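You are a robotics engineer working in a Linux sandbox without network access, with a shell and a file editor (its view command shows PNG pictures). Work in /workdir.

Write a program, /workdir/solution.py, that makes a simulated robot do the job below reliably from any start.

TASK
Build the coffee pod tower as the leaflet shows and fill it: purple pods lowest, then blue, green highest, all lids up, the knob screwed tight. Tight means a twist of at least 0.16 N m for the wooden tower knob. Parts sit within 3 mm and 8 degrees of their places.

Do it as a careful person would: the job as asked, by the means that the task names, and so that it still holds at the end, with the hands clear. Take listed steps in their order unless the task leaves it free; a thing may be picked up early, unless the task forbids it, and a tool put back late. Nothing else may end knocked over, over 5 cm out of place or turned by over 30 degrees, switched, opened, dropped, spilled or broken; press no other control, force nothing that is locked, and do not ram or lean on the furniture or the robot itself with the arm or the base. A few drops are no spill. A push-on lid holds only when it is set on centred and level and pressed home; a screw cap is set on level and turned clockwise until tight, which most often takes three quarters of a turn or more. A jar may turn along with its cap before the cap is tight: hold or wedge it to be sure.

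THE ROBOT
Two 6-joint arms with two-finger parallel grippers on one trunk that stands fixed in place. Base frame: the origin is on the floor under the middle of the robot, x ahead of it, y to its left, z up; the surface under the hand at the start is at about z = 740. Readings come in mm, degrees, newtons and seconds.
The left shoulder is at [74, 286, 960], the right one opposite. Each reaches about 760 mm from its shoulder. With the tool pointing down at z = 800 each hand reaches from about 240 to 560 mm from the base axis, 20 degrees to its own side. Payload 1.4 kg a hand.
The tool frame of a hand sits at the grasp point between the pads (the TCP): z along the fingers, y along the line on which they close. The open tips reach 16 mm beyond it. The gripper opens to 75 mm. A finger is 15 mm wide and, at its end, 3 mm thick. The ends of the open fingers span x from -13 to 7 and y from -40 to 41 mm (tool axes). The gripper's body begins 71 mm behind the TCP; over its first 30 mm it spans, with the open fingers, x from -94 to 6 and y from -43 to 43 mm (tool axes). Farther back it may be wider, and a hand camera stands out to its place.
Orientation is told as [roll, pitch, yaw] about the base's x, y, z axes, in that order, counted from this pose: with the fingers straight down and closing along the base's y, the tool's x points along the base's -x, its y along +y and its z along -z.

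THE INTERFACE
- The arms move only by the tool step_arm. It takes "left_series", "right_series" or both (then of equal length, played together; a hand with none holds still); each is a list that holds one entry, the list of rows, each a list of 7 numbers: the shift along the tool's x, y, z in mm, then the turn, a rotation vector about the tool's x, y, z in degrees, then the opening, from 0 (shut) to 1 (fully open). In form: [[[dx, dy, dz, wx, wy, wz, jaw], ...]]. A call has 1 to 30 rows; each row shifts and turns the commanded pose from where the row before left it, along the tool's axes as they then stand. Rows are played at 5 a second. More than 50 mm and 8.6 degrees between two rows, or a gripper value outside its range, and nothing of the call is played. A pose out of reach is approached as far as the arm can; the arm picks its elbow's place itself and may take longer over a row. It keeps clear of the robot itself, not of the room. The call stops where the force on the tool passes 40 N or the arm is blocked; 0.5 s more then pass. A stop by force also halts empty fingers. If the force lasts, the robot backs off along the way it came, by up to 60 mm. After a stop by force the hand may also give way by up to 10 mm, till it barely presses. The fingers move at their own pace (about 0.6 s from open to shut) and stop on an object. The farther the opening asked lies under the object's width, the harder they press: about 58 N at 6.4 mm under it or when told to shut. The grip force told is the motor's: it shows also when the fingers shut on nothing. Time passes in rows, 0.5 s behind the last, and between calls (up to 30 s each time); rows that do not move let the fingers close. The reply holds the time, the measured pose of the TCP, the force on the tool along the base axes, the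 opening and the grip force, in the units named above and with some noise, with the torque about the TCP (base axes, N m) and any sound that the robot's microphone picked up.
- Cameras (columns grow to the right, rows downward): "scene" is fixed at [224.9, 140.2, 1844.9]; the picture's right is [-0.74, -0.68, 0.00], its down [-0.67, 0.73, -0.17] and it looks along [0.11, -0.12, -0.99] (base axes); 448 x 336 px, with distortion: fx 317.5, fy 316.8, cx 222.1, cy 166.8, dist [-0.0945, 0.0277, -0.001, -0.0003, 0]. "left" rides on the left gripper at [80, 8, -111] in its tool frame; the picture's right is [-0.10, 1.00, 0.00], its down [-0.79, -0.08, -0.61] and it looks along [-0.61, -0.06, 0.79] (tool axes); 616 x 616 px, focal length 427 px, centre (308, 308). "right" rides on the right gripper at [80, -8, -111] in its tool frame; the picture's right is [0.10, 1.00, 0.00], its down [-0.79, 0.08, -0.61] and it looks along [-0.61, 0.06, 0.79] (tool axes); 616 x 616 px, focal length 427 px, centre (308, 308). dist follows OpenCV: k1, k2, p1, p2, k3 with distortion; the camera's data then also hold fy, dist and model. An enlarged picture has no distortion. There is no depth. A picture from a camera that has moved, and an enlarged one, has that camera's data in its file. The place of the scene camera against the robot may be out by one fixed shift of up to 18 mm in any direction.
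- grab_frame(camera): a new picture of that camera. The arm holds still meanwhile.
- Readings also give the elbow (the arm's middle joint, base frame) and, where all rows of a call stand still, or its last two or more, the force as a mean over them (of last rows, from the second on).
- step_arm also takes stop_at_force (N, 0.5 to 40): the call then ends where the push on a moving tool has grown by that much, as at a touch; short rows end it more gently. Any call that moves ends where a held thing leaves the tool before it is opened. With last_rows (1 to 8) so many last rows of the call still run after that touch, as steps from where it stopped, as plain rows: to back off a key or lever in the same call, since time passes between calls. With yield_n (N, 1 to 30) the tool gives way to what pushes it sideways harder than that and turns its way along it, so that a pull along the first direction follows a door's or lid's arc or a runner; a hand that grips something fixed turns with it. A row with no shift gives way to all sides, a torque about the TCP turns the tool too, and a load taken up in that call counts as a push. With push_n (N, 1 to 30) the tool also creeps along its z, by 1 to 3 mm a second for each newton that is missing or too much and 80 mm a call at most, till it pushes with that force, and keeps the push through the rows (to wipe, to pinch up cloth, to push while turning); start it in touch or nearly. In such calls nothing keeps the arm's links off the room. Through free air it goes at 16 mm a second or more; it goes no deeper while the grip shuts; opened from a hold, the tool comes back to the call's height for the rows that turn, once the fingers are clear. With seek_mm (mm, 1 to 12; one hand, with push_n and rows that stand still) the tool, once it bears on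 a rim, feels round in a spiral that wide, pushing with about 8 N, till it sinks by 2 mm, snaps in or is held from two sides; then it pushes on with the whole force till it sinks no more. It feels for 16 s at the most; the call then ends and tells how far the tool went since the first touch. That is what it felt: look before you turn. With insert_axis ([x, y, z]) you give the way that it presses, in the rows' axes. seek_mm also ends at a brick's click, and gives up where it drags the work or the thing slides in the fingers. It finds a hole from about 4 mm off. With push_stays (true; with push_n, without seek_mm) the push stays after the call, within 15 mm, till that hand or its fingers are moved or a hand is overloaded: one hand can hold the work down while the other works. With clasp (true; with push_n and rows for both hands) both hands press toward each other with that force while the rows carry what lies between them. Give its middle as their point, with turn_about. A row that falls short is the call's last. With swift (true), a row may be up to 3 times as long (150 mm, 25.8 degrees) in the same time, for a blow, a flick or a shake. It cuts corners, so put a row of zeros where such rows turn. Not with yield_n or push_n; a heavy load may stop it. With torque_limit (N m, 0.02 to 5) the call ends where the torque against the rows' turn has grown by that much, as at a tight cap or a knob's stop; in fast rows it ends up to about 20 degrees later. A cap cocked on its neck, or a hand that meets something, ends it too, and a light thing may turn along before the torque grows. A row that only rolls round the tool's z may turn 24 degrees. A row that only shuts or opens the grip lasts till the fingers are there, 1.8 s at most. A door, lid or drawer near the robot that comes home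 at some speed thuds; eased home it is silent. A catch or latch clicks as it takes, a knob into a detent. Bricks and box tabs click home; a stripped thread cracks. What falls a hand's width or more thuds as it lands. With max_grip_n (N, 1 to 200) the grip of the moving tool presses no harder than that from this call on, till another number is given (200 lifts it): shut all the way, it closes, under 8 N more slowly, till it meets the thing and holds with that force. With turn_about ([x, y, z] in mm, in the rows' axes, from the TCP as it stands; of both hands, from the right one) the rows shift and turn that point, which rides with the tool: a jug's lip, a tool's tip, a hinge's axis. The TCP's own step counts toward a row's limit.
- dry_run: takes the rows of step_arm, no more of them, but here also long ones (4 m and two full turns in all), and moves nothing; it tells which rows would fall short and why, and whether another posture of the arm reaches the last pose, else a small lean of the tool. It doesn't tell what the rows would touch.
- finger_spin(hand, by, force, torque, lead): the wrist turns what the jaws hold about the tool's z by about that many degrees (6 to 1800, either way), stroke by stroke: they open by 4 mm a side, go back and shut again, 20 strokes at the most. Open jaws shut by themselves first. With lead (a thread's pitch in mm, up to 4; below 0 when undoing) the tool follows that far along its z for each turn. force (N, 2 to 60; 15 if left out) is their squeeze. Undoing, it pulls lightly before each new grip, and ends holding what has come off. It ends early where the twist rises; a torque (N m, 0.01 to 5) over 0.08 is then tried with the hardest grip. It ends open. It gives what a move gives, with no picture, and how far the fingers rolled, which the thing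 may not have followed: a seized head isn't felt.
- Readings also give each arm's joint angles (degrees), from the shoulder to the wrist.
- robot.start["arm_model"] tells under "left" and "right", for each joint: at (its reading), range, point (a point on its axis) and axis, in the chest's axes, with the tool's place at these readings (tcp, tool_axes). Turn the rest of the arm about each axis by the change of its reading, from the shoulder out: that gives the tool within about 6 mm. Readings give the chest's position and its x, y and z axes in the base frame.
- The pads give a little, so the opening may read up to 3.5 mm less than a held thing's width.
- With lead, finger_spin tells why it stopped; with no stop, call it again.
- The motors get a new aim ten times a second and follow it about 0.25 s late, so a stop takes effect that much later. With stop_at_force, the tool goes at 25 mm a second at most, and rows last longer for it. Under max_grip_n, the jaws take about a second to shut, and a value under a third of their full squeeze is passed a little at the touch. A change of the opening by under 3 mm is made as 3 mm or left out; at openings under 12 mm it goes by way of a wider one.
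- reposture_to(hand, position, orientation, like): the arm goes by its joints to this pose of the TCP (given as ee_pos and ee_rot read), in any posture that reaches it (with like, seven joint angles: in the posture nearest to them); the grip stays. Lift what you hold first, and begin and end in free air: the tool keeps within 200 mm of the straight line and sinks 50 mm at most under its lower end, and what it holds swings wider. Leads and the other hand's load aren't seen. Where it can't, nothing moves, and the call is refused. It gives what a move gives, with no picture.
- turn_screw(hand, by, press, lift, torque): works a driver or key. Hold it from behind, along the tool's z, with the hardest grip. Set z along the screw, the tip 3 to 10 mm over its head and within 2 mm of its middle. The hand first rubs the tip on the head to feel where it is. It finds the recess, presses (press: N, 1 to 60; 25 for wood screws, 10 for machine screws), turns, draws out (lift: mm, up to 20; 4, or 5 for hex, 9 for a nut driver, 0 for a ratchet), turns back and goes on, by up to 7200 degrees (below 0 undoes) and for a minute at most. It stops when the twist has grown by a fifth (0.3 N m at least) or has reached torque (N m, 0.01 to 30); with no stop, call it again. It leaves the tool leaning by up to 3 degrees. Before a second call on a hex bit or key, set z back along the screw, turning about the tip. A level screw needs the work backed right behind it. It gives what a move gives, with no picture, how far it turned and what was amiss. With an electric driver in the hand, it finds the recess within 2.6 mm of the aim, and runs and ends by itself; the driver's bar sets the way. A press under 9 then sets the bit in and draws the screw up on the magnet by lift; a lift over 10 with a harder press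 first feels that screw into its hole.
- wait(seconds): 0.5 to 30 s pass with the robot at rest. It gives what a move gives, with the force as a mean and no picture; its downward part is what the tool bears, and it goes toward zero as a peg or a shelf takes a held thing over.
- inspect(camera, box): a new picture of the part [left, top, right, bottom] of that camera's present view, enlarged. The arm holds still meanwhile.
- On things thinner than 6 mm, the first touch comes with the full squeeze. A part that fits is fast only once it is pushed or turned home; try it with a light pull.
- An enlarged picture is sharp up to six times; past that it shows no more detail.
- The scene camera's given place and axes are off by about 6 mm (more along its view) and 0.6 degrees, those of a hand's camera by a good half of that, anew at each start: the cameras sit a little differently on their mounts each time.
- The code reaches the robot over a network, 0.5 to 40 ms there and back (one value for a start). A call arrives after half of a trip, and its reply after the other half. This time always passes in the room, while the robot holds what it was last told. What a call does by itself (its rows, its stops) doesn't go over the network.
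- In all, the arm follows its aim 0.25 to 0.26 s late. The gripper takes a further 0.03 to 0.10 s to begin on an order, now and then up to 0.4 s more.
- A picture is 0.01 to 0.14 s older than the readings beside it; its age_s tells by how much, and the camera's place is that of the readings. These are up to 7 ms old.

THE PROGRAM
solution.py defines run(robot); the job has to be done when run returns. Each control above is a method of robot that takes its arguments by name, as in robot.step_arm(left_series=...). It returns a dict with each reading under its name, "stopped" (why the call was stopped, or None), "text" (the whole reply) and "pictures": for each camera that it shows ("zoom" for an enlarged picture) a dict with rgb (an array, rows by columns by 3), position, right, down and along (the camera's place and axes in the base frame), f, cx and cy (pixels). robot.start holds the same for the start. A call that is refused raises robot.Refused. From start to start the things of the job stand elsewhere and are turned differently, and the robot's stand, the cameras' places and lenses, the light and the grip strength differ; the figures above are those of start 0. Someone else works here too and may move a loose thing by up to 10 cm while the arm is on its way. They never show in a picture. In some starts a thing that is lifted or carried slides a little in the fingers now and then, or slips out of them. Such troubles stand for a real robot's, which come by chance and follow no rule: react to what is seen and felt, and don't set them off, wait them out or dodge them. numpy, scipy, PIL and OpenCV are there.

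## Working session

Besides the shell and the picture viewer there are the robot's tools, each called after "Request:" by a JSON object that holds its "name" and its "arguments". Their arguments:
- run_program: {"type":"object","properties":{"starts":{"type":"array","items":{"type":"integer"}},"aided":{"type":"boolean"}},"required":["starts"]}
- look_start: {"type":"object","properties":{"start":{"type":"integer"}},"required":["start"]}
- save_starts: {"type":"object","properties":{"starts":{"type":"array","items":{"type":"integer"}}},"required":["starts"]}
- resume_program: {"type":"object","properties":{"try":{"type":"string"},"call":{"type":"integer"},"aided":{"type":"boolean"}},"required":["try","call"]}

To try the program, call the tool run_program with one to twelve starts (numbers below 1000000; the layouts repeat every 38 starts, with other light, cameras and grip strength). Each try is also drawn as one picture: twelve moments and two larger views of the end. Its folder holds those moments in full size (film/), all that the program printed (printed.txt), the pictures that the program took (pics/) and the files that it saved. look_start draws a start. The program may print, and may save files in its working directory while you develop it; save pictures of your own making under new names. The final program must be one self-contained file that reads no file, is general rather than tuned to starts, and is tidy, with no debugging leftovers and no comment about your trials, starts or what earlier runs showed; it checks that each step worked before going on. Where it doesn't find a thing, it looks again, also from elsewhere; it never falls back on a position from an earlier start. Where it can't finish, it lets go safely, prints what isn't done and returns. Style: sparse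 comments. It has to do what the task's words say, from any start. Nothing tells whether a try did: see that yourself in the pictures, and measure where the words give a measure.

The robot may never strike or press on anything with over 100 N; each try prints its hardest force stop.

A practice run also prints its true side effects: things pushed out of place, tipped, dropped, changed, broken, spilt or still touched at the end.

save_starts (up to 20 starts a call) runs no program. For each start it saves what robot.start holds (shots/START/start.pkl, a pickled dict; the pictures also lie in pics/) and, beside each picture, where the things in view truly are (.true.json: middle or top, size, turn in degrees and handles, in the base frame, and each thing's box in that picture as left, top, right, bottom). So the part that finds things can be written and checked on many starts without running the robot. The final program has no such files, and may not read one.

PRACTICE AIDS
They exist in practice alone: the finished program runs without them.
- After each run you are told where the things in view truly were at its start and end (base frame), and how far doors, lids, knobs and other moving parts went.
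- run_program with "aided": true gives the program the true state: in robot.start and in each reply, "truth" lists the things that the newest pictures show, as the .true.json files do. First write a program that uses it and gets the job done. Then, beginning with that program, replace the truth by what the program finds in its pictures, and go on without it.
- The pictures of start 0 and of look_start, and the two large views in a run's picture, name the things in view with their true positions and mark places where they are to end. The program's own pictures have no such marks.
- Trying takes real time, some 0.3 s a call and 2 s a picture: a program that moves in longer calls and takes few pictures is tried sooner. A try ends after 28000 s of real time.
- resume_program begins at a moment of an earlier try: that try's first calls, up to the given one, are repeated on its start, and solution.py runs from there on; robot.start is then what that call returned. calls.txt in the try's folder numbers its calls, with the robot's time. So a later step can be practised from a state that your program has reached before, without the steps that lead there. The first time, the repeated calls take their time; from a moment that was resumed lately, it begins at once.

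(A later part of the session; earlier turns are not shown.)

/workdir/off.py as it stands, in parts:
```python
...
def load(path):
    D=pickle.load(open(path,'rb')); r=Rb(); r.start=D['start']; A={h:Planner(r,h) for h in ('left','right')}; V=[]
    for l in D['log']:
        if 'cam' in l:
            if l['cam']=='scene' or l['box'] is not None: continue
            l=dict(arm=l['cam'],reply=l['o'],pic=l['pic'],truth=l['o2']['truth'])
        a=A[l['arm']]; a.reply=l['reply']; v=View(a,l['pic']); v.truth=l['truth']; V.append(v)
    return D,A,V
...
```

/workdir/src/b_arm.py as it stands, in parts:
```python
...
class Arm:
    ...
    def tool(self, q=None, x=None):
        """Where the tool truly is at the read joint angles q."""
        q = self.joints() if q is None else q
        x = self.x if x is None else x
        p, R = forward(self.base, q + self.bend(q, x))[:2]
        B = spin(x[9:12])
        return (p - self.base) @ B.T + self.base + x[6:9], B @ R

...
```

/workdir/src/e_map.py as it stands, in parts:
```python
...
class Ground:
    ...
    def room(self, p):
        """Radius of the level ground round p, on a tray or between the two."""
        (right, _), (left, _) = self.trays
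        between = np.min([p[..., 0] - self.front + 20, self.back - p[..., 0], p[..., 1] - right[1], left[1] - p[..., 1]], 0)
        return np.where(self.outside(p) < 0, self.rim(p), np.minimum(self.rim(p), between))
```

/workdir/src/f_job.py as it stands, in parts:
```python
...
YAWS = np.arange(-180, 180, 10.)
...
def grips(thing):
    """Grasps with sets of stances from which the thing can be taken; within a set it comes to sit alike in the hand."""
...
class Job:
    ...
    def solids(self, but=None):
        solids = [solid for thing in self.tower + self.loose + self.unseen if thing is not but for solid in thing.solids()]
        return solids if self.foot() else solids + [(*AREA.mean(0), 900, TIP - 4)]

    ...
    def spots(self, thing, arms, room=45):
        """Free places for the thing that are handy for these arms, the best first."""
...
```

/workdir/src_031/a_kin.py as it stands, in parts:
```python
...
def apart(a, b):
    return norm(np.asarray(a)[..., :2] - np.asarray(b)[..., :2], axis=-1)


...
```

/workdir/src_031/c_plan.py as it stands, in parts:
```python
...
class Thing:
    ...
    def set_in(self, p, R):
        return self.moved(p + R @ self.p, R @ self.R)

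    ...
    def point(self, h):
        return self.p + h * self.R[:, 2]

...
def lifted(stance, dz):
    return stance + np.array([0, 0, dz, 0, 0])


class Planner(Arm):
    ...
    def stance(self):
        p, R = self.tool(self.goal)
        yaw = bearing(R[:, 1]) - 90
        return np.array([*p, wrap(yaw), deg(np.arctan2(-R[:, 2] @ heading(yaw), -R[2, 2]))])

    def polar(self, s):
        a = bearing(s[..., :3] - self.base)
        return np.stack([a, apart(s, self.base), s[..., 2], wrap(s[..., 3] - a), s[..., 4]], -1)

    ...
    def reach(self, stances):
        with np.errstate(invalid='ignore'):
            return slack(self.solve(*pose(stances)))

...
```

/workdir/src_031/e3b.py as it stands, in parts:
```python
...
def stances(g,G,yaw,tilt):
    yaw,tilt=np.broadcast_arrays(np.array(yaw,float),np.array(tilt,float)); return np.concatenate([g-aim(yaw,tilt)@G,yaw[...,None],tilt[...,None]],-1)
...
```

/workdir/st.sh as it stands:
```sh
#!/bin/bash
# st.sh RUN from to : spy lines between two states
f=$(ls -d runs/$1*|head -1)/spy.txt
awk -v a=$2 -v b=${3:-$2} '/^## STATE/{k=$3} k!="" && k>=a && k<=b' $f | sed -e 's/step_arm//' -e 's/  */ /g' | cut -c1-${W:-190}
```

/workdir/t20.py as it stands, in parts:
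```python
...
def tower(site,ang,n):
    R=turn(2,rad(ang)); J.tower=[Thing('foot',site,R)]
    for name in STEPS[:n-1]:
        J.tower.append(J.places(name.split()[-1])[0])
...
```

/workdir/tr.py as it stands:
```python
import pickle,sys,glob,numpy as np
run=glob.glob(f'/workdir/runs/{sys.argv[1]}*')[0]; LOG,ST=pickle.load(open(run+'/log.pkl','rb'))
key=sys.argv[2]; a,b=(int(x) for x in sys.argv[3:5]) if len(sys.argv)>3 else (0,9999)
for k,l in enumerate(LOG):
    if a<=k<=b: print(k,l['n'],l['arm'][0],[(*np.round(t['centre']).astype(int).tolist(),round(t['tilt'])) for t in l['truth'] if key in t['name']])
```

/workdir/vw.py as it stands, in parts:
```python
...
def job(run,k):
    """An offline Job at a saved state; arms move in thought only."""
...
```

```bash
cd /workdir && for f in runs/03[12]_start*/spy.txt; do awk -v f=$f '/> square/{s=1;n=0;l=""} s&&/< sink/{n++; if(n%2==0) l=l" "$4} s&&/> slide/{printf "%s |", l; s=0} END{print " ",f}' $f; done; ./st.sh 032_start7 22 | awk '/> lower/{f=1} f' | grep -v '^## !' | cut -c1-150 | tail -42
```

```text
 11.00 7.58 11.71 -0.68 | -1.57 | 12.75 -2.42 |  runs/031_start3/spy.txt
 12.81 10.15 -0.07 | 0.37 | -0.49 |  runs/031_start4/spy.txt
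 0.54 | -0.53 |  runs/031_start7/spy.txt
 -0.65 | 10.31 9.13 -0.06 | 0.80 |  runs/031_start8/spy.txt
 12.17 -0.89 | -0.96 | 11.45 -0.83 |  runs/032_start10/spy.txt
 -0.62 | -0.06 | 0.47 |  runs/032_start11/spy.txt
  runs/032_start12/spy.txt
 -0.06 | -1.00 | 12.73 -1.29 |  runs/032_start13/spy.txt
 -1.57 | 10.86 8.36 8.44 7.87 9.04 7.54 6.87 9.47 0.09 | 10.73 9.72 0.15 | 0.45 |  runs/032_start7/spy.txt
 0.06 | 0.67 | -0.98 |  runs/032_start9/spy.txt
750 l rows 1 [-0.1 0.6 0.1 -0.1 0.1 0. ] jaw 0.00 t 840.3 F [-1.2, -0.2, -1.5] T -0.05 open 44.3 55.2 p [386.3 184.6 968.4] 
751 l rows 1 [-0.1 0.6 0.1 0. -0.1 0. ] jaw 0.00 t 841.0 F [-1.5, 0.9, -2.0] T -0.06 open 44.3 55.1 p [386.4 184.7 968.4] 
752 l rows 1 [-0.1 0.5 0.1 -0. -0.1 -0. ] jaw 0.00 t 841.7 F [-1.5, 0.2, -2.0] T -0.01 open 44.3 55.0 p [386.7 185.6 968.4] 
753 l rows 1 [-0.4 0.1 0.3 0. -0.1 0. ] jaw 0.00 t 842.4 F [-1.1, -0.3, -1.3] T 0.01 open 44.3 54.7 p [386.6 185.3 968.3] 
754 l rows 1 [-0.3 0.2 0.2 0. -0.1 0. ] jaw 0.00 t 843.1 F [-0.7, -1.0, -1.7] T 0.0 open 44.3 55.2 p [387.1 185.1 968. ] 
## > sink ([387.5 185.1 949.2], R, 3, 4)
755 l rows 1 [ 1.9 0.1 2.3 -0. -0.1 0. ] jaw 0.00 t 843.8 F [1.5, 0.0, 0.4] T -0.05 open 44.3 55.0 p [389.2 185. 968.4] 
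756 l rows 1 [ 2.1 -0.2 2.2 -0. 0. -0. ] jaw 0.00 t 844.5 F [0.3, 0.4, 0.3] T -0.01 open 44.3 55.1 p [388.7 185.1 964.6] 
757 l rows 1 [ 2.3 -0.6 2. -0. 0.1 0. ] jaw 0.00 t 845.3 F [0.8, -0.6, 0.5] T 0.01 open 44.3 54.5 p [388.7 185.2 962.5] 
758 l rows 1 [ 2.2 -0.6 2. -0. 0.2 -0. ] jaw 0.00 t 846.0 F [0.2, -0.5, -0.5] T 0.01 open 44.3 54.4 p [388.9 184.9 960.3] 
759 l rows 1 [ 2.1 -0.1 2.2 0. 0. -0. ] jaw 0.00 t 846.7 F [-1.3, -0.1, 1.7] T -0.04 open 44.3 54.7 p [388.9 184.4 958.7] 
760 l rows 1 [ 2.1 -0.1 2.2 0. 0. -0. ] jaw 0.00 t 847.4 F [-1.8, 1.1, 2.7] T -0.06 open 44.3 54.8 p [388.8 183.6 958.7] 
761 l rows 1 [-3.6 0. -4.1 0. 0. -0. ] jaw 0.00 t 848.1 F [-0.3, 0.0, -1.6] T -0.05 open 44.3 54.8 p [388.4 183.7 959.2] 
## < sink 9.47
762 l rows 3 [-14.1 -2.7 -15.7 0. 0. -0. ] jaw 0.00 t 849.2 F [-0.1, 0.3, -3.3] T -0.04 open 44.3 54.8 p [386.1 183.4 975.2] 
## > sink ([385.5 183.1 967.2], R)
763 l rows 1 [ 2.1 -0.4 2.3 0. -0.3 0.1] jaw 0.00 t 850.0 F [0.3, 0.2, -0.3] T 0.02 open 44.3 54.8 p [386.9 183.6 974.8] 
764 l rows 1 [ 2.1 -0.2 2.2 0. -0. -0. ] jaw 0.00 t 850.7 F [1.4, 0.2, -0.7] T 0.0 open 44.3 54.1 p [385.8 184.3 971.4] 
765 l rows 1 [ 1.4 -0.6 2.1 0.1 -0.1 0. ] jaw 0.00 t 851.4 F [1.2, 0.7, 0.6] T -0.04 open 44.3 55.0 p [386. 182.7 968.9] 
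766 l rows 1 [ 1.9 -0.1 1.6 0.2 -0. -0. ] jaw 0.00 t 852.1 F [0.9, 0.9, 1.1] T 0.02 open 44.3 54.5 p [385.7 183.6 968.1] 
767 l rows 1 [ 1.7 -0.1 1.9 0. 0. -0. ] jaw 0.00 t 852.8 F [0.0, 0.2, 0.1] T 0.01 open 44.3 54.8 p [385.8 183.5 966.5] 
768 l rows 1 [-1.7 0. -1.9 0. 0. -0. ] jaw 0.00 t 853.5 F [0.1, -0.5, -0.3] T 0.0 open 44.3 54.9 p [385.6 183.6 966.6] 
## < sink -0.72
769 l rows 1 [-0.1 -0.3 0.1 0.1 -0. -0. ] jaw 0.00 t 854.2 F [-0.7, 0.6, -0.2] T 0.0 open 44.3 55.1 p [385.4 183.1 966.6] 
## > sink ([385.5 183.1 949.2], R, 3, 4)
770 l rows 1 [ 2. 0. 2.2 -0. -0. -0. ] jaw 0.00 t 855.0 F [2.6, -0.4, 0.7] T 0.02 open 44.3 55.2 p [385.2 184. 965.2] 
771 l rows 1 [ 1.7 -0.2 2.5 0. 0. -0. ] jaw 0.00 t 855.7 F [0.6, 0.0, -0.8] T -0.01 open 44.3 55.0 p [385.2 183.2 962.2] 
772 l rows 1 [ 1.9 0. 2.3 0. 0. -0.1] jaw 0.00 t 856.4 F [1.2, 0.5, 0.5] T -0.05 open 44.3 54.6 p [385.4 183. 959.1] 
773 l rows 1 [ 2. 0. 2.2 0.1 0.1 -0.1] jaw 0.00 t 857.1 F [0.7, 0.3, 0.2] T 0.02 open 44.3 55.5 p [386.6 182.8 957.2] 
774 l rows 1 [ 2.4 -0.4 1.9 0.1 0.2 -0.1] jaw 0.00 t 857.8 F [-2.5, 0.4, -1.0] T -0.06 open 44.3 54.6 p [386.4 181.8 955.3] 
775 l rows 1 [ 2.3 0. 1.4 0.1 0.2 -0.1] jaw 0.00 t 858.5 F [0.7, -0.4, 0.8] T 0.05 open 44.3 54.9 p [386.9 183.4 953.9] 
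776 l rows 1 [ 1.9 -0.7 1.7 0.2 0.2 -0. ] jaw 0.00 t 859.4 F [3.8, -0.4, 0.5] T -0.1 open 44.3 54.9 p [386.9 181.9 950.7] 
777 l rows 1 [ 2.3 -0.2 1.3 -0.1 0.2 -0.1] jaw 0.00 t 860.1 F [0.5, -0.5, -0.7] T 0.02 open 44.3 55.0 p [387. 182.3 949.3] 
## < sink 0.09
## > slide (838.72, 15)
778 l rows 2 [10.2 0. 11.3 -0. 0.1 -0. ] jaw 0.00 t 861.0 F [-2.0, 1.3, 2.9] T -0.01 open 44.3 55.4 p [387.4 182.6 938. ] 
779 l rows 2 [10.2 -0.1 11.4 -0.1 0.1 -0. ] jaw 0.00 t 861.9 F [-4.9, 3.5, 12.6] T 0.13 open 44.3 55.2 p [387.1 181.5 935.3] 
780 l rows 1 [-6.9 -0.2 -8.3 0. 0. -0. ] jaw 0.00 t 862.6 F [-1.8, -0.1, 1.9] T 0.22 open 44.3 55.0 p [386.3 181. 936.3] 
## < slide 96.58
781 l rows 4 [-53.1 -1.4 -63.4 0. 0. -0. ] jaw 0.00 t 863.9 F [-1.9, 0.8, -3.3] T 0.01 open 44.3 54.6 p [ 378.9 183. 1003.1] 
782 l rows 1 [-2.5 2.8 0.5 -0.5 -0.6 0.6] jaw 0.00 t 864.6 F [3.5, 0.1, 0.2] T -0.01 open 44.3 55.0 p [ 381.2 185. 1005.1] 
783 l rows 1 [-1.8 1.2 1.4 -0.2 -0.5 0.2] jaw 0.00 t 865.4 F [0.5, -0.2, -0.2] T -0.03 open 44.3 55.0 p [ 384.5 183.2 1006.9] 
```

```bash
cd /workdir && for f in runs/0{28,29,30,31,32}_start*/spy.txt; do awk -v f=$f '/> lower/{k=$5} /< slide/{printf "%s %s |", substr(k,2,3), $4} END{print " ",f}' $f 2>/dev/null; done; grep -n "TIP\b" src/*.py | grep = | head -3
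```

```text
tie -0.49 |sle 0.35 |tie 0.66 |sle -0.89 |tie 0.79 |sle 1.51 |was 0.64 |  runs/028_start2/spy.txt
tie 0.30 |sle 0.34 |tie 0.59 |sle -0.53 |tie 0.78 |sle 0.63 |was 1.33 |  runs/028_start3/spy.txt
tie 0.14 |  runs/028_start4/spy.txt
tie -0.69 |sle -1.80 |tie 0.02 |sle -0.16 |tie 0.79 |sle 0.48 |was 10.97 |  runs/028_start5/spy.txt
tie -0.27 |sle -3.94 |tie 0.20 |sle -0.49 |tie 0.78 |  runs/028_start6/spy.txt
tie 0.76 |sle -0.83 |tie -0.14 |sle 0.60 |  runs/028_start7/spy.txt
  runs/029_start6/spy.txt
sle -1.03 |tie 0.21 |sle 0.21 |tie 0.66 |sle 0.96 |was 1.47 |  runs/030_start6/spy.txt
tie 0.12 |sle -1.18 |tie 0.53 |sle 74.92 |tie 0.53 |sle 0.28 |was 0.58 |  runs/031_start3/spy.txt
tie -0.29 |sle -0.10 |tie 0.28 |sle -0.20 |tie 0.57 |sle -0.82 |was 1.16 |  runs/031_start4/spy.txt
tie 0.39 |sle 57.93 |sle -0.17 |tie -0.66 |  runs/031_start7/spy.txt
tie -0.73 |sle -1.04 |tie 97.33 |sle -0.50 |tie 0.73 |sle 1.48 |was 1.06 |  runs/031_start8/spy.txt
tie 0.58 |sle 75.52 |sle -0.44 |tie 0.43 |sle 36.01 |sle -0.88 |tie 0.79 |  runs/032_start10/spy.txt
tie 0.64 |sle -0.55 |tie 0.75 |sle -0.92 |tie 3.03 |sle 40.73 |sle 0.76 |was 2.35 |  runs/032_start11/spy.txt
  runs/032_start12/spy.txt
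tie 0.42 |sle -0.27 |tie 0.30 |sle -0.71 |tie 0.79 |sle 38.21 |sle 1.63 |was 1.18 |  runs/032_start13/spy.txt
tie 0.27 |sle 72.60 |sle 72.03 |sle -0.18 |tie 96.58 |tie -0.23 |sle 71.15 |sle -0.66 |tie 0.31 |sle 0.47 |was 2.30 |  runs/032_start7/spy.txt
tie 0.75 |sle 41.19 |sle -0.87 |tie 0.74 |sle 14.28 |sle 73.53 |sle 73.65 |sle 74.62 |sle -1.37 |tie 0.41 |sle 0.85 |was 0.24 |  runs/032_start9/spy.txt
src/d_see.py:7:TIP, POST = TABLE + 222, 9.9
src/d_see.py:325:        offsets, heights = np.arange(-26, 26.1, .2), np.arange(max(low + 6, TIP - 110), TIP - 33)
src/f_job.py:292:            short = max(TIP - 96 - target.p[2], 0) if load.kind == 'sleeve' and self.threaded(target) else 0
```

```bash
cd /workdir && cat vw.py | head -60; cat src/a_kin.py | sed -n 1,99p
```

```text
from off import *
def views(run):
    run=glob.glob(f'/workdir/runs/{run}*')[0]; LOG,ST=pickle.load(open(run+'/log.pkl','rb'))
    def get(k):
        l=LOG[k]; a=Planner.__new__(Planner); a.x=l['x']; a.mount=l['mount']; a.base=l['base']; a.side=np.sign(a.base[1]); a.fitted=l['fitted']; a.name=l['arm']; a.joints=lambda:l['q']; a.opening=lambda:l['opening']
        v=View(a,dict(rgb=cv2.imread(f'{run}/v{k:03d}.png')[...,::-1],f=l['f'],cx=308,cy=308),[Thing(*t) for t in l['things']]); v.log=l; return v
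    return get,LOG,ST
def job(run,k):
    """An offline Job at a saved state; arms move in thought only."""
    import re
    d=glob.glob(f'/workdir/runs/{run}*')[0]; st=pickle.load(open(d+'/log.pkl','rb'))[1][k]; J=Job.__new__(Job); J.arms=[]
    for dd in st['arms']:
        a=Planner.__new__(Planner); a.__dict__.update(dd); a.load=None; a.reply={a.name+'_opening':75*a.jaw}; J.arms.append(a)
    J.left,J.right=J.arms; J.loose,J.tower,J.unseen,J.ghosts=[Thing(*t) for t in st['loose']],[Thing(*t) for t in st['tower']],[Thing(*t) for t in st.get('unseen',[])],[]
    J.site,Planner.rear,J.rng=st['site'],st['rear'],np.random.default_rng(0); J.ground=g=Ground.__new__(Ground); g.__dict__.update(st['ground']); J.out=[a for a in J.arms if a.name in st['out']]
    n=np.int32((AREA[1]-AREA[0])/4)[::-1]; g.points=at(AREA[0],TABLE+2)+4*np.stack([*np.indices(n)[::-1],np.zeros(n)],-1)
    for a,l in zip(J.arms,st['loads']): a.load=l and Thing(*l)
    return J
if __name__=='__main__':
    get,LOG,ST=views(sys.argv[1]); ims=[]; ks=list(map(int,sys.argv[2:])); sc=1.5 if len(ks)<=4 else 1
    for k in ks:
        v=get(k); F=v.log['fits']
        im=draw(v,[Thing(*f[1]) for f in F[-25:] if f[3]>.5],sc,col=(0,255,0)); draw(v,[Thing(*f[1]) for f in F[-25:] if f[3]<=.5],sc,im=im); ims.append(im)
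    mont(ims,'/workdir/view/m.png',2 if len(ks)<=4 else 3,1,labels=ks)
from collections import Counter, namedtuple
from contextlib import suppress
from itertools import cycle

import cv2
import numpy as np
from scipy.optimize import least_squares
from scipy.sparse.csgraph import dijkstra
from scipy.spatial.transform import Rotation as Rot

rad, deg, norm = np.radians, np.degrees, np.linalg.norm
UP = np.array([0., 0., 1.])
DOWN = np.diag([-1., 1., -1.])
LOW, HIGH = rad([-140, -88, -60, -178, -88, -118]), rad([140, 118, 85, -2, 88, 118])
UPPER, FORE, BEND, LINK = 264., np.hypot(245, 60), np.arctan2(245, 60), 74.
HAND = np.array([-44., 0., -166.3])


def turn(axis, angle):
    angle = np.asarray(angle, float)
    i, j = (axis + 1) % 3, (axis + 2) % 3
    R = np.zeros(angle.shape + (3, 3))
    R[..., axis, axis] = 1
    R[..., i, i] = R[..., j, j] = np.cos(angle)
    R[..., j, i] = np.sin(angle)
    R[..., i, j] = -np.sin(angle)
    return R


def spin(vector):
    return Rot.from_rotvec(vector, degrees=True).as_matrix()


def unspin(R):
    return Rot.from_matrix(R).as_rotvec(degrees=True)


def aim(yaw, tilt=0.):
    """Tool axes with a level closing line; a negative tilt points the fingers outward."""
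    return turn(2, rad(yaw)) @ turn(1, rad(tilt)) @ DOWN


def heading(angle):
    angle = rad(angle)[..., None]
    return np.cos(angle) * [1, 0, 0] + np.sin(angle) * [0, 1, 0]


def bearing(v):
    return deg(np.arctan2(v[..., 1], v[..., 0]))


def wrap(angle, period=360.):
    return (angle + period / 2) % period - period / 2


def at(p, z):
    return np.array([p[0], p[1], z], float)


def apart(a, b):
    return norm(np.asarray(a)[..., :2] - np.asarray(b)[..., :2], axis=-1)


def forward(base, q):
    """Tool pose, the points of joints 2 to 5 and the wrist's axes."""
    a, b, c, d, e, g = np.moveaxis(q, -1, 0)
    out = heading(deg(a))

    def lean(t):
        return np.sin(t)[..., None] * out + np.cos(t)[..., None] * UP

    shoulder = base + 20 * out
    elbow = shoulder + UPPER * lean(b)
    knuckle = elbow + FORE * lean(b + c + BEND)
    wrist = knuckle - LINK * lean(b + c + d)
    W = turn(2, a) @ turn(1, b + c + d) @ turn(0, e)
    R = W @ turn(2, g)
    return wrist + R @ HAND, R @ DOWN, np.stack([shoulder, elbow, knuckle, wrist], -2), W


def inverse(base, p, R):
    R = R @ DOWN
    w = p - R @ HAND - base
    a = np.arctan2(w[..., 1], w[..., 0])
    M = turn(2, -a) @ R
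    s = np.arctan2(M[..., 0, 2], M[..., 2, 2])
    e = -np.arcsin(np.clip(M[..., 1, 2], -1, 1))
    g = np.arctan2(M[..., 1, 0], M[..., 1, 1])
    r = np.hypot(w[..., 0], w[..., 1]) - 20 + LINK * np.sin(s)
    z = w[..., 2] + LINK * np.cos(s)
    with np.errstate(invalid='ignore'):
        k = np.arccos((r * r + z * z - UPPER ** 2 - FORE ** 2) / (2 * UPPER * FORE))
    b = np.arctan2(r, z) - np.arctan2(FORE * np.sin(k), UPPER + FORE * np.cos(k))
    return np.stack([a, b, k - BEND, s - b - k + BEND, e, g], -1)


def slack(q):
    """Degrees left to the nearest joint limit."""
    return np.nan_to_num(deg(np.minimum(q - LOW, HIGH - q)).min(-1), nan=-99.)
```

```bash
cd /workdir && cat src/e_map.py
```

```text
STEPS = [name for colour in HUES for name in ('tier', *4 * [f'{colour} pod'], 'sleeve')] + ['washer', 'knob']
PARTS = ['foot'] + STEPS


class Survey:
    """Works out from many pictures both where things stand and how the arms differ from their readings."""

    def __init__(self, arms):
        self.arms, self.views, self.marks = arms, [], []

    def add(self, view):
        """Notes what shows in the view; view.things tells what is expected."""
        found = [thing for kind in SHAPE for thing in view.find(kind)]
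        for thing in view.things:
            if not any(thing.same(other) for other in found):
                fitted, seen, share = view.follow(thing, CLOSE[thing.kind])
                if seen > .5 and share > .66:
                    found.append(fitted)
        view.found = [thing.seen_from(view.p, view.R) for thing in found]
        for thing in view.found:
            height = {'tier': RING, 'foot': 12, 'knob': 21}.get(thing.kind, thing.height)
            for p in seats(thing, RING) if thing.kind == 'tier' else [thing.point(height)]:
                self.marks.append((len(self.views), str(thing), height, p / norm(p)))
        self.views.append(view)

    def review(self):
        """Goes through all the pictures again with the present calibration."""
        views, self.views, self.marks = self.views, [], []
        for view in views:
            self.add(view)

    def rays(self, xs):
        """Origin and direction of each mark's line of sight, with these calibrations."""
        index, _, _, rays = zip(*self.marks)
        p, R = np.zeros((len(self.views), 3)), np.zeros((len(self.views), 3, 3))
        for arm, x in zip(self.arms, xs):
            own = [k for k, view in enumerate(self.views) if view.arm is arm]
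            if own:
                p[own], R[own] = arm.eye(np.array([self.views[k].q for k in own]), x)
        return p[list(index)], np.einsum('nij,nj->ni', R[list(index)], np.array(rays))

    def places(self, xs):
        p, d = self.rays(xs)
        z = TABLE + 3 + np.array([mark[2] for mark in self.marks])
        return p + d * ((z - p[:, 2]) / d[:, 2])[:, None]

    def alike(self):
        index, names = (np.array([mark[k] for mark in self.marks]) for k in (0, 1))
        return (names[:, None] == names) & (index[:, None] != index)

    def sides(self):
        return np.array([self.views[mark[0]].arm.side for mark in self.marks])

    def search(self, pairs, which, values):
        """Tries values for some of the joint offsets, and keeps those with which the pairs of marks agree best."""
        x = np.array([arm.x for arm in self.arms])
        places = self.places(x)
        i, j = np.nonzero(np.triu(self.alike() & pairs & (apart(places[:, None], places[None]) < 130)))
        trials = np.stack(np.meshgrid(*values), -1).reshape(-1, len(values))
        scores = []
        for x[which] in trials:
            places = self.places(x)
            scores.append(np.exp(-(apart(places[i], places[j]) / 10) ** 2).sum() - .02 * np.square(x[which]).sum())
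        x[which] = trials[np.argmax(scores)]
        for arm, part in zip(self.arms, x):
            arm.x = part

    def groups(self, within, together):
        """Rows that tell which marks are one and the same point."""
        places = self.places([arm.x for arm in self.arms])
        sides = self.sides()
        near = self.alike() & (apart(places[:, None], places[None]) < within) & (together | (sides[:, None] == sides))
        rows = []
        while near.any():
            k = near.sum(1).argmax()
            row = near[k] | (np.arange(len(near)) == k)
            near[row], near[:, row] = False, False
            rows.append(row)
        return np.array(rows)

    def adjust(self, within, together=True, sure=False):
        rows = self.groups(within, together)
        group, used = np.nonzero(rows)
        heights = np.array([self.marks[row.argmax()][2] for row in rows])
        levels, doubt = np.full(len(rows), TABLE + 3), np.full(len(rows), 2.)
        prior, spread = np.tile(Arm.PRIOR, 2), np.tile(Arm.SPREAD, 2)
        ranges = norm(self.places([arm.x for arm in self.arms]) - self.rays([arm.x for arm in self.arms])[0], axis=1)[used]
        error = .25 + ranges / 800

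        def misses(x):
            p, d = (part[used] for part in self.rays(x.reshape(2, -1)))
            across = np.eye(3) - d[:, :, None] * d[:, None]
            weighed = across / error[:, None, None] ** 2
            A = np.einsum('gn,nij->gij', rows[:, used] & (group == np.arange(len(rows))[:, None]), weighed) + np.outer(UP, UP) / doubt[:, None, None] ** 2
            b = np.zeros((len(rows), 3))
            np.add.at(b, group, np.einsum('nij,nj->ni', weighed, p))
            points = np.linalg.solve(A, (b + UP * ((levels + heights) / doubt ** 2)[:, None])[..., None])[..., 0]
            return np.einsum('nij,nj->ni', across, points[group] - p), points[:, 2] - heights

        def residuals(x):
            off, bases = misses(x)
            return np.r_[(off / error[:, None]).ravel(), (bases - levels) / doubt, (x - prior) / spread]

        x, plain = np.concatenate([arm.x for arm in self.arms]), error
        for _ in range(4):
            off, bases = misses(x)
            size = norm(off, axis=1) / plain
            error = plain * np.sqrt(1 + (size / max(1.5, 2 * np.median(size))) ** 2)
            if sure:
                levels = np.where(bases > TABLE + 2, TABLE + 4, TABLE)
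                doubt = .4 + np.abs(bases - levels) / 2
            x = least_squares(residuals, x, x_scale=spread, max_nfev=3).x
        for arm, part in zip(self.arms, x.reshape(2, -1)):
            arm.x = part

    def calibrate(self):
        if not self.arms[0].fitted:
            sides, wide, narrow = self.sides(), np.arange(-9, 9.1, 1.5), np.arange(-4, 4.1, .5)
            for k, arm in enumerate(self.arms):
                self.search(np.outer(sides == arm.side, sides == arm.side), np.s_[k, 3:6], [(-2.5, 0, 2.5), wide, wide])
            self.adjust(20, False)
            self.search(sides[:, None] != sides, np.s_[:, 0], [narrow, narrow])
            self.adjust(20)
        self.adjust(12)
        self.adjust(9, sure=True)
        for arm in self.arms:
            arm.fitted = True
        for view in self.views:
            view.settle()

    def things(self, back=np.inf):
        """The parts before the line back that the newest pictures bear out best."""
        guesses = []
        for view in self.views[::-1]:
            for thing in view.found:
                thing = thing.set_in(view.p, view.R)
                ray = thing.point(thing.height) - view.p
                p = at(view.p + ray * (TABLE + 3 + thing.height - view.p[2]) / ray[2], TABLE + 3)
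                if thing.kind == 'foot':
                    p = at(thing.p, TABLE)
                if p[0] < back and not any(str(other) == str(thing) and apart(other.p, p) < 14 for other in guesses):
                    guesses.append(Thing(thing.kind, p, turn(2, rad(bearing(thing.R[:, 0]))), thing.colour))
        scores = []
        for thing in guesses:
            shares, places = [], []
            for view in self.views[::-1]:
                view.things = [other for other in guesses if apart(other.p, thing.p) > other.radius + thing.radius]
                if len(shares) < 5 and apart(view.p, thing.p) < 1.6 * (view.p[2] - TABLE):
                    fitted, seen, share = view.follow(thing, LOOSE[thing.kind])
                    if seen > .5:
                        shares.append(share)
                        if share > .6:
                            places.append(fitted)
            weights = .65 ** np.arange(len(shares))
            scores.append(weights @ shares / (weights.sum() + .3))
            if places:
                thing.take_pose(places[0])
        things = []
        for k in np.argsort(scores)[::-1]:
            thing = guesses[k]
            free = all(apart(thing.p, other.p) > .7 * (thing.radius + other.radius) for other in things)
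            if scores[k] > .33 and free and [str(other) for other in things].count(str(thing)) < PARTS.count(str(thing)):
                things.append(thing)
        return things


class Ground:
    """Finds the two square trays by their colours."""
    STEP, HALF, RIM = 4., 173., 8.

    def __init__(self, views, things):
        low, high = at(AREA[0], TABLE + 2), at(AREA[1], TABLE + 2)
        layers = {}
        for view in views:
            for thing in things:
                view.hide(thing.skin() if thing.kind != 'foot' else thing.p + thing.radius * ROUND, 5)
            image, valid = view.flat(low, high, self.STEP)
            view.settle()
            layers.setdefault(view.arm, []).append(np.ma.array(np.diff(np.log(image + 8)), mask=~np.dstack([valid, valid])))
        left, right = (np.ma.median(np.ma.array(stack), 0) for stack in layers.values())
        right += np.ma.median((left - right).reshape(-1, 2), 0).filled(0)
        tint = np.ma.mean(np.ma.array([left, right]), 0)
        self.points = low + self.STEP * np.stack([*np.indices(tint.shape[:2])[::-1], np.zeros(tint.shape[:2])], -1)
        outside = np.array([apart(self.points, thing.p) - thing.radius for thing in things])
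        misses = []
        for kind in ('pod', 'tier', 'foot'):
            around = outside[[thing.kind == kind for thing in things]].min(0)
            misses.append(norm(tint.data - np.ma.median(tint[(around > 4) & (around < 14)], 0).data, axis=2))
        sort = np.where(np.min(misses, 0) < .15, np.argmin(misses, 0), 2)
        known = ~tint.mask[..., 0]
        self.trays = [self.square(np.float32(known * ((sort == k) - .4)), np.median([thing.p for thing in things if thing.kind == kind], 0))
                      for k, kind in enumerate(('pod', 'tier'))]
        self.front, self.back = (np.min([p[0] for p, _ in self.trays]) + d for d in (-self.HALF, self.HALF))

    def square(self, member, near):
        offsets = self.STEP * np.moveaxis(np.indices((111, 111))[::-1] - 55, 0, -1)
        turns = turn(2, rad(np.arange(-8, 8.1)))[:, :2, :2]
        scores = []
        for R in turns:
            out = np.abs(offsets @ R).max(-1) - self.HALF
            scores.append(cv2.filter2D(member, -1, -np.tanh(out / 3) * np.exp(-(out / 25) ** 2)) * (apart(self.points, near) < 150))
        k, row, column = np.unravel_index(np.argmax(scores), np.shape(scores))
        return self.points[row, column, :2], turns[k]

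    def outside(self, p):
        """How far p lies outside the nearer tray."""
        return np.min([np.abs((p[..., :2] - middle) @ R).max(-1) for middle, R in self.trays], 0) - self.HALF

    def level(self, p):
        return TABLE + 4 * (self.outside(p) < 0)

    def rim(self, p):
        return np.abs(self.outside(p) + self.RIM / 2) - self.RIM / 2

    def room(self, p):
        """Radius of the level ground round p, on a tray or between the two."""
        (right, _), (left, _) = self.trays
        between = np.min([p[..., 0] - self.front + 20, self.back - p[..., 0], p[..., 1] - right[1], left[1] - p[..., 1]], 0)
        return np.where(self.outside(p) < 0, self.rim(p), np.minimum(self.rim(p), between))
```

```bash
cd /workdir && cat > t1.py <<'E'
from vw import *
J=job('032_start10',51)
for t in J.loose+J.tower[-6:]: print(t,t.p.round())
th=[t for t in J.loose if t.kind=='sleeve'][0]
for arm in J.arms:
    print(arm.name, apart(th.p,arm.base))
    for grasp,o in grips(th):
        r0,r1=arm.reach(o),arm.reach(lifted(o,50))
        k=np.argmax(np.minimum(r0,r1)); print(' tilt',o[0,4],'best',r0[k].round(1),r1[k].round(1),arm.polar(o[k]).round(), arm.room(o[k:k+1],J.solids(th),36))
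    for tilt in (-45,-50,-55,-60,-70):
        o=stances(th.point(33),(0,0,5),YAWS,tilt); r0,r1=arm.reach(o),arm.reach(lifted(o,50))
        k=np.argmax(np.minimum(r0,r1)); print(' tilt',o[0,4],'best',r0[k].round(1),r1[k].round(1),arm.polar(o[k]).round(), arm.room(o[k:k+1],J.solids(th),36))
J=job('032_start12',5)
for t in J.loose+J.tower[-6:]: print(t,t.p.round())
arm=[a for a in J.arms if a.load][0]; print(arm.name,arm.load.p,arm.load.R, arm.stance())
L=arm.load.set_in(*arm.tool(arm.goal)); print([s.p.round() for s in J.spots(L,[arm],110)])
E
OMP_NUM_THREADS=1 python t1.py; python tr.py 032_start10 sleeve 0 3; python tr.py 032_start10 sleeve 140 154; ./st.sh 032_start12 4 | grep '^##' | tail -32
```

```text
washer [385. 496. 743.]
knob [421. 586. 743.]
sleeve [648. -25. 743.]
sleeve [424. 146. 840.]
tier [424. 146. 880.]
green pod [377. 128. 884.]
green pod [472. 163. 884.]
green pod [407. 193. 884.]
green pod [445.  99. 884.]
left 671.5837960226571
 tilt -20.0 best -99.0 -99.0 [ -29.  673.  781. -151.  -20.] [0.12]
 tilt -30.0 best -99.0 -99.0 [ -29.  674.  780. -151.  -30.] [-24.09]
 tilt -40.0 best -99.0 -99.0 [ -29.  674.  780. -151.  -40.] [-50.95]
 tilt -45.0 best 7.9 2.6 [-29. 668. 780.  -1. -45.] [10.25]
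 tilt -50.0 best 22.4 20.1 [-29. 668. 779.  -1. -50.] [11.15]
 tilt -55.0 best 32.0 31.0 [-29. 667. 779.  -1. -55.] [-4.54]
 tilt -60.0 best 39.2 39.2 [-29. 667. 779.  -1. -60.] [-19.04]
 tilt -70.0 best 48.8 50.4 [-29. 667. 778.  -1. -70.] [-50.28]
right 649.131034149602
 tilt -20.0 best -99.0 -99.0 [ 25. 651. 781. 155. -20.] [0.12]
 tilt -30.0 best -99.0 -99.0 [ 25. 651. 780. 155. -30.] [-24.09]
 tilt -40.0 best 7.3 0.4 [ 25. 646. 780.   5. -40.] [39.29]
 tilt -45.0 best 22.6 19.5 [ 25. 646. 780.   5. -45.] [26.24]
 tilt -50.0 best 32.9 31.1 [ 25. 645. 779.   5. -50.] [13.16]
 tilt -55.0 best 40.8 39.9 [ 25. 645. 779.   5. -55.] [0.15]
 tilt -60.0 best 47.0 46.9 [ 25. 645. 779.   5. -60.] [-12.7]
 tilt -70.0 best 53.2 54.8 [ 25. 645. 778.  15. -70.] [-37.51]
green pod [ 360. -145.  743.]
green pod [442. -62. 743.]
blue pod [358. -64. 744.]
blue pod [517.  18. 743.]
sleeve [ 508. -162.  743.]
tier [555. 441. 743.]
purple pod [ 455. -220.  743.]
green pod [530. 121. 743.]
washer [408. 551. 743.]
purple pod [584. -90. 743.]
purple pod [436.  16. 743.]
blue pod [ 577. -214.  743.]
sleeve [594.  71. 743.]
tier [547. 614. 743.]
sleeve [ 345. -232.  743.]
green pod [357.  16. 743.]
knob [302. 715. 743.]
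blue pod [358.  92. 744.]
purple pod [430.  92. 744.]
foot [409. 251. 740.]
left [-23.69  14.    48.72] [[ 0.37 -0.66 -0.65]
 [-0.87 -0.49 -0.  ]
 [-0.32  0.57 -0.76]] [ 368.36  220.32 1004.45   21.9   -40.48]
[]
0 6 l [(643, -37, 764, 0), (638, -151, 764, 0)]
1 9 l [(643, -37, 764, 0), (638, -151, 764, 0)]
2 12 l [(643, -37, 764, 0), (638, -151, 764, 0)]
3 15 l [(643, -37, 764, 0), (638, -151, 764, 0)]
140 1338 l [(643, -37, 764, 0), (423, 140, 860, 0)]
141 1341 l [(643, -37, 764, 0), (423, 140, 860, 0)]
142 1347 l [(643, -37, 764, 0), (423, 140, 860, 0)]
143 1363 l [(643, -37, 764, 0), (423, 140, 860, 0)]
144 1378 l [(643, -37, 764, 0), (423, 140, 860, 0)]
145 1381 l [(643, -37, 764, 0), (423, 140, 860, 0)]
146 1386 l [(643, -37, 764, 0), (423, 140, 860, 0)]
147 1401 l [(643, -37, 764, 0), (423, 140, 860, 0)]
148 1422 l [(643, -37, 764, 0), (423, 140, 860, 0)]
149 1427 r [(643, -37, 764, 0), (423, 140, 860, 0)]
150 1431 r [(643, -37, 764, 0), (423, 140, 860, 0)]
151 1446 r [(643, -37, 764, 0), (423, 140, 860, 0)]
152 1491 r [(643, -37, 764, 0), (423, 140, 860, 0)]
153 1494 r [(643, -37, 764, 0), (423, 140, 860, 0)]
## STATE 4 tower 1 call 258 t 375.2 cpu 96
## > add (tier)
## > take (plan(6.1 left <tier [383. 431.9 744.7] lean 0.1 yaw -87.7> [ 18.1 301.9 764.4 14.1 -40. ] (3, (7, 0, 16), 56, 200, 44.2)))
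## view 49 [ 21. 349.8 832.7 16.3 -10. ]
## view 50 [ 18.4 301.1 813.8 14.2 -40. ]
## > sink ([345.5 393.9 763.4], R)
## < sink 0.77
## > put (left, (<tier [409.5 251. 756. ] lean 0.0 yaw 82.0>), True)
## > exact (left, [ 368.4 220.3 1004.4 381.9 -40.5], <tier [409.5 251. 756. ] lean 0.0 yaw 82.0>, True)
## > sight (left, [ 368.4 220.3 1004.4 381.9 -40.5], <tier [409.5 251. 756. ] lean 0.0 yaw 82.0>)
## view 51 [ -1.1 278.6 1004.4 23. -40.5]
## > gauge (view)
## follow <tier [376.9 326.8 979.9] lean 0.9 yaw -97.2> moved [-0.3 0.9 -1.2] seen 0.65 share 0.76
## < gauge <tier [-23.7 14. 48.7] lean 139.2 yaw -66.9>
## < post ([ 0. 1. -0.], -0.30)
## view 52 [ -24.5 371.5 1004.5 46.4 -40.5]
## > gauge (view)
## follow <tier [439.4 178.3 981.1] lean 0.7 yaw -97.6> moved [-0.2 0.8 -1.3] seen 0.65 share 0.75
## < gauge <tier [-23.8 14. 48.8] lean 139.3 yaw -66.8>
## < post ([-0.7 0.7 0. ], -0.50)
## view 53 [ -14.5 318.5 1004.4 36.4 -40.5]
## > gauge (view)
## follow <tier [409.6 251.7 981.7] lean 0.5 yaw -97.4> moved [-0.3 0.8 -1.3] seen 0.65 share 0.75
## < gauge <tier [-23.6 14. 48.7] lean 139.2 yaw -66.8>
## < post ([-0.4 0.9 0. ], 12.90)
## ! sight Trouble('the post is not where it was')
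## ! exact Trouble('the post is not where it was')
## ! put Trouble('the post is not where it was')
## ! add Trouble('the post is not where it was')
```

```bash
cd /workdir && OMP_NUM_THREADS=1 python vw.py 032_start12 51 52 53 48; sed -n 305,360p src/d_see.py
```

```text
    def match(self, thing, painted=True):
        """The share of the thing's contour that is in view, and how well that part agrees with the picture."""
        _, _, _, shown, good, offset, sort = self.edges(thing, 3)
        hit = good & (np.abs(offset) < .9)
        share = np.mean([hit[sort == k].sum() / max(shown[sort == k].sum(), 8) for k in np.unique(sort)])
        sight = self.p - thing.point(thing.height)
        return shown.mean(), share * (not painted or sight[2] < .42 * norm(sight) or self.hue(thing) is not None)

    def follow(self, thing, spread, tries=((7, 4, 2), (15, 11, 7, 4, 3, 2)), painted=True):
        """The thing where it shows near its expected place, with the share in view and the match."""
        results = [(thing, 0., 0.)]
        for reaches in tries:
            if results[-1][2] < .7 and self.shows(thing.skin()).any():
                fitted, = self.fit([thing], spread, reaches)
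                results.append((fitted, *self.match(fitted, painted)))
        return max(results[::-1], key=lambda result: result[2])

    def post(self, foot, low):
        """The level direction across the line of sight, and how far along it the post shows beside its place."""
        across = np.cross(UP, foot.p - self.p) / apart(foot.p, self.p)
        offsets, heights = np.arange(-26, 26.1, .2), np.arange(max(low + 6, TIP - 110), TIP - 33)
        uv = self.project(at(foot.p, 0) + offsets[:, None] * across + heights[:, None, None] * UP)
        strip, free = self.sample(uv), self.sample(uv, self.free) > .99
        free = free[:, 3:] & free[:, :-3]
        edges = (np.sqrt(norm(strip[:, 3:] - strip[:, :-3], axis=2)) * free).sum(0) / np.maximum(free.sum(0), 12)
        offsets, sides = offsets[:-3] + .3, np.abs(across @ foot.R)
        halves = 4.35 * sides.sum() + .6 * sides.max() + np.arange(-.3, .31, .1)
        pairs = np.array([[np.interp(offsets + s * half, offsets, edges, 0, 0) for s in (-1, 1)] for half in halves])
        scores = (pairs.min(1) + .3 * pairs.max(1)).max(0) / 1.3
        if scores.max() < 1.5 * np.median(edges[free.any(0)]):
            raise Trouble('the post does not show')
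        return across, offsets[scores.argmax()]

    def outlines(self, model, ground, angles, count):
        """The model at the points and angles at which its outline and colour best suit the picture, with scores."""
        gy, gx = np.gradient(cv2.GaussianBlur(np.log(self.image + 10), (0, 0), 1.), axis=(0, 1))
        grain = np.dstack([(gx * gx - gy * gy).sum(2), (2 * gx * gy).sum(2)])
        grain *= self.free[..., None] / (norm(grain, axis=2, keepdims=True) + .002)
        for thing in self.things:
            for uv in np.int32(self.project(thing.p + contour(thing, self.p)[0] @ thing.R.T)).tolist():
                cv2.circle(grain, uv, 3, (0, 0), -1)
        grain = cv2.GaussianBlur(grain, (0, 0), 2.5)
        hsv = cv2.cvtColor(self.image / 255, cv2.COLOR_RGB2HSV)
        paint = self.free * (cv2.inRange(hsv, *PAINT[model.kind][2:]) > 0)
        if model.colour:
            paint *= np.abs(hsv[..., 0] - HUES[model.colour]) < 38
        ground = ground[apart(ground, self.p) < np.minimum(1.3 * (self.p[2] - ground[:, 2]), 350)]
        if len(ground):
            ground = ground[self.sample(self.project(ground + model.radius * UP), cv2.blur(paint, (15, 15)))[0] > .3]
        cells = np.unique(ground // [90, 90, 30], axis=0, return_inverse=True)[1].ravel()
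        poses = [model.laid(0 * UP, turn(2, rad(yaw)) @ turn(1, rad(lean))) for yaw, lean in angles]
        scores = np.zeros((len(ground), len(poses)))
        for cell in np.unique(cells):
            places = ground[cells == cell]
            middle = places.mean(0)
            for k, thing in enumerate(poses):
```

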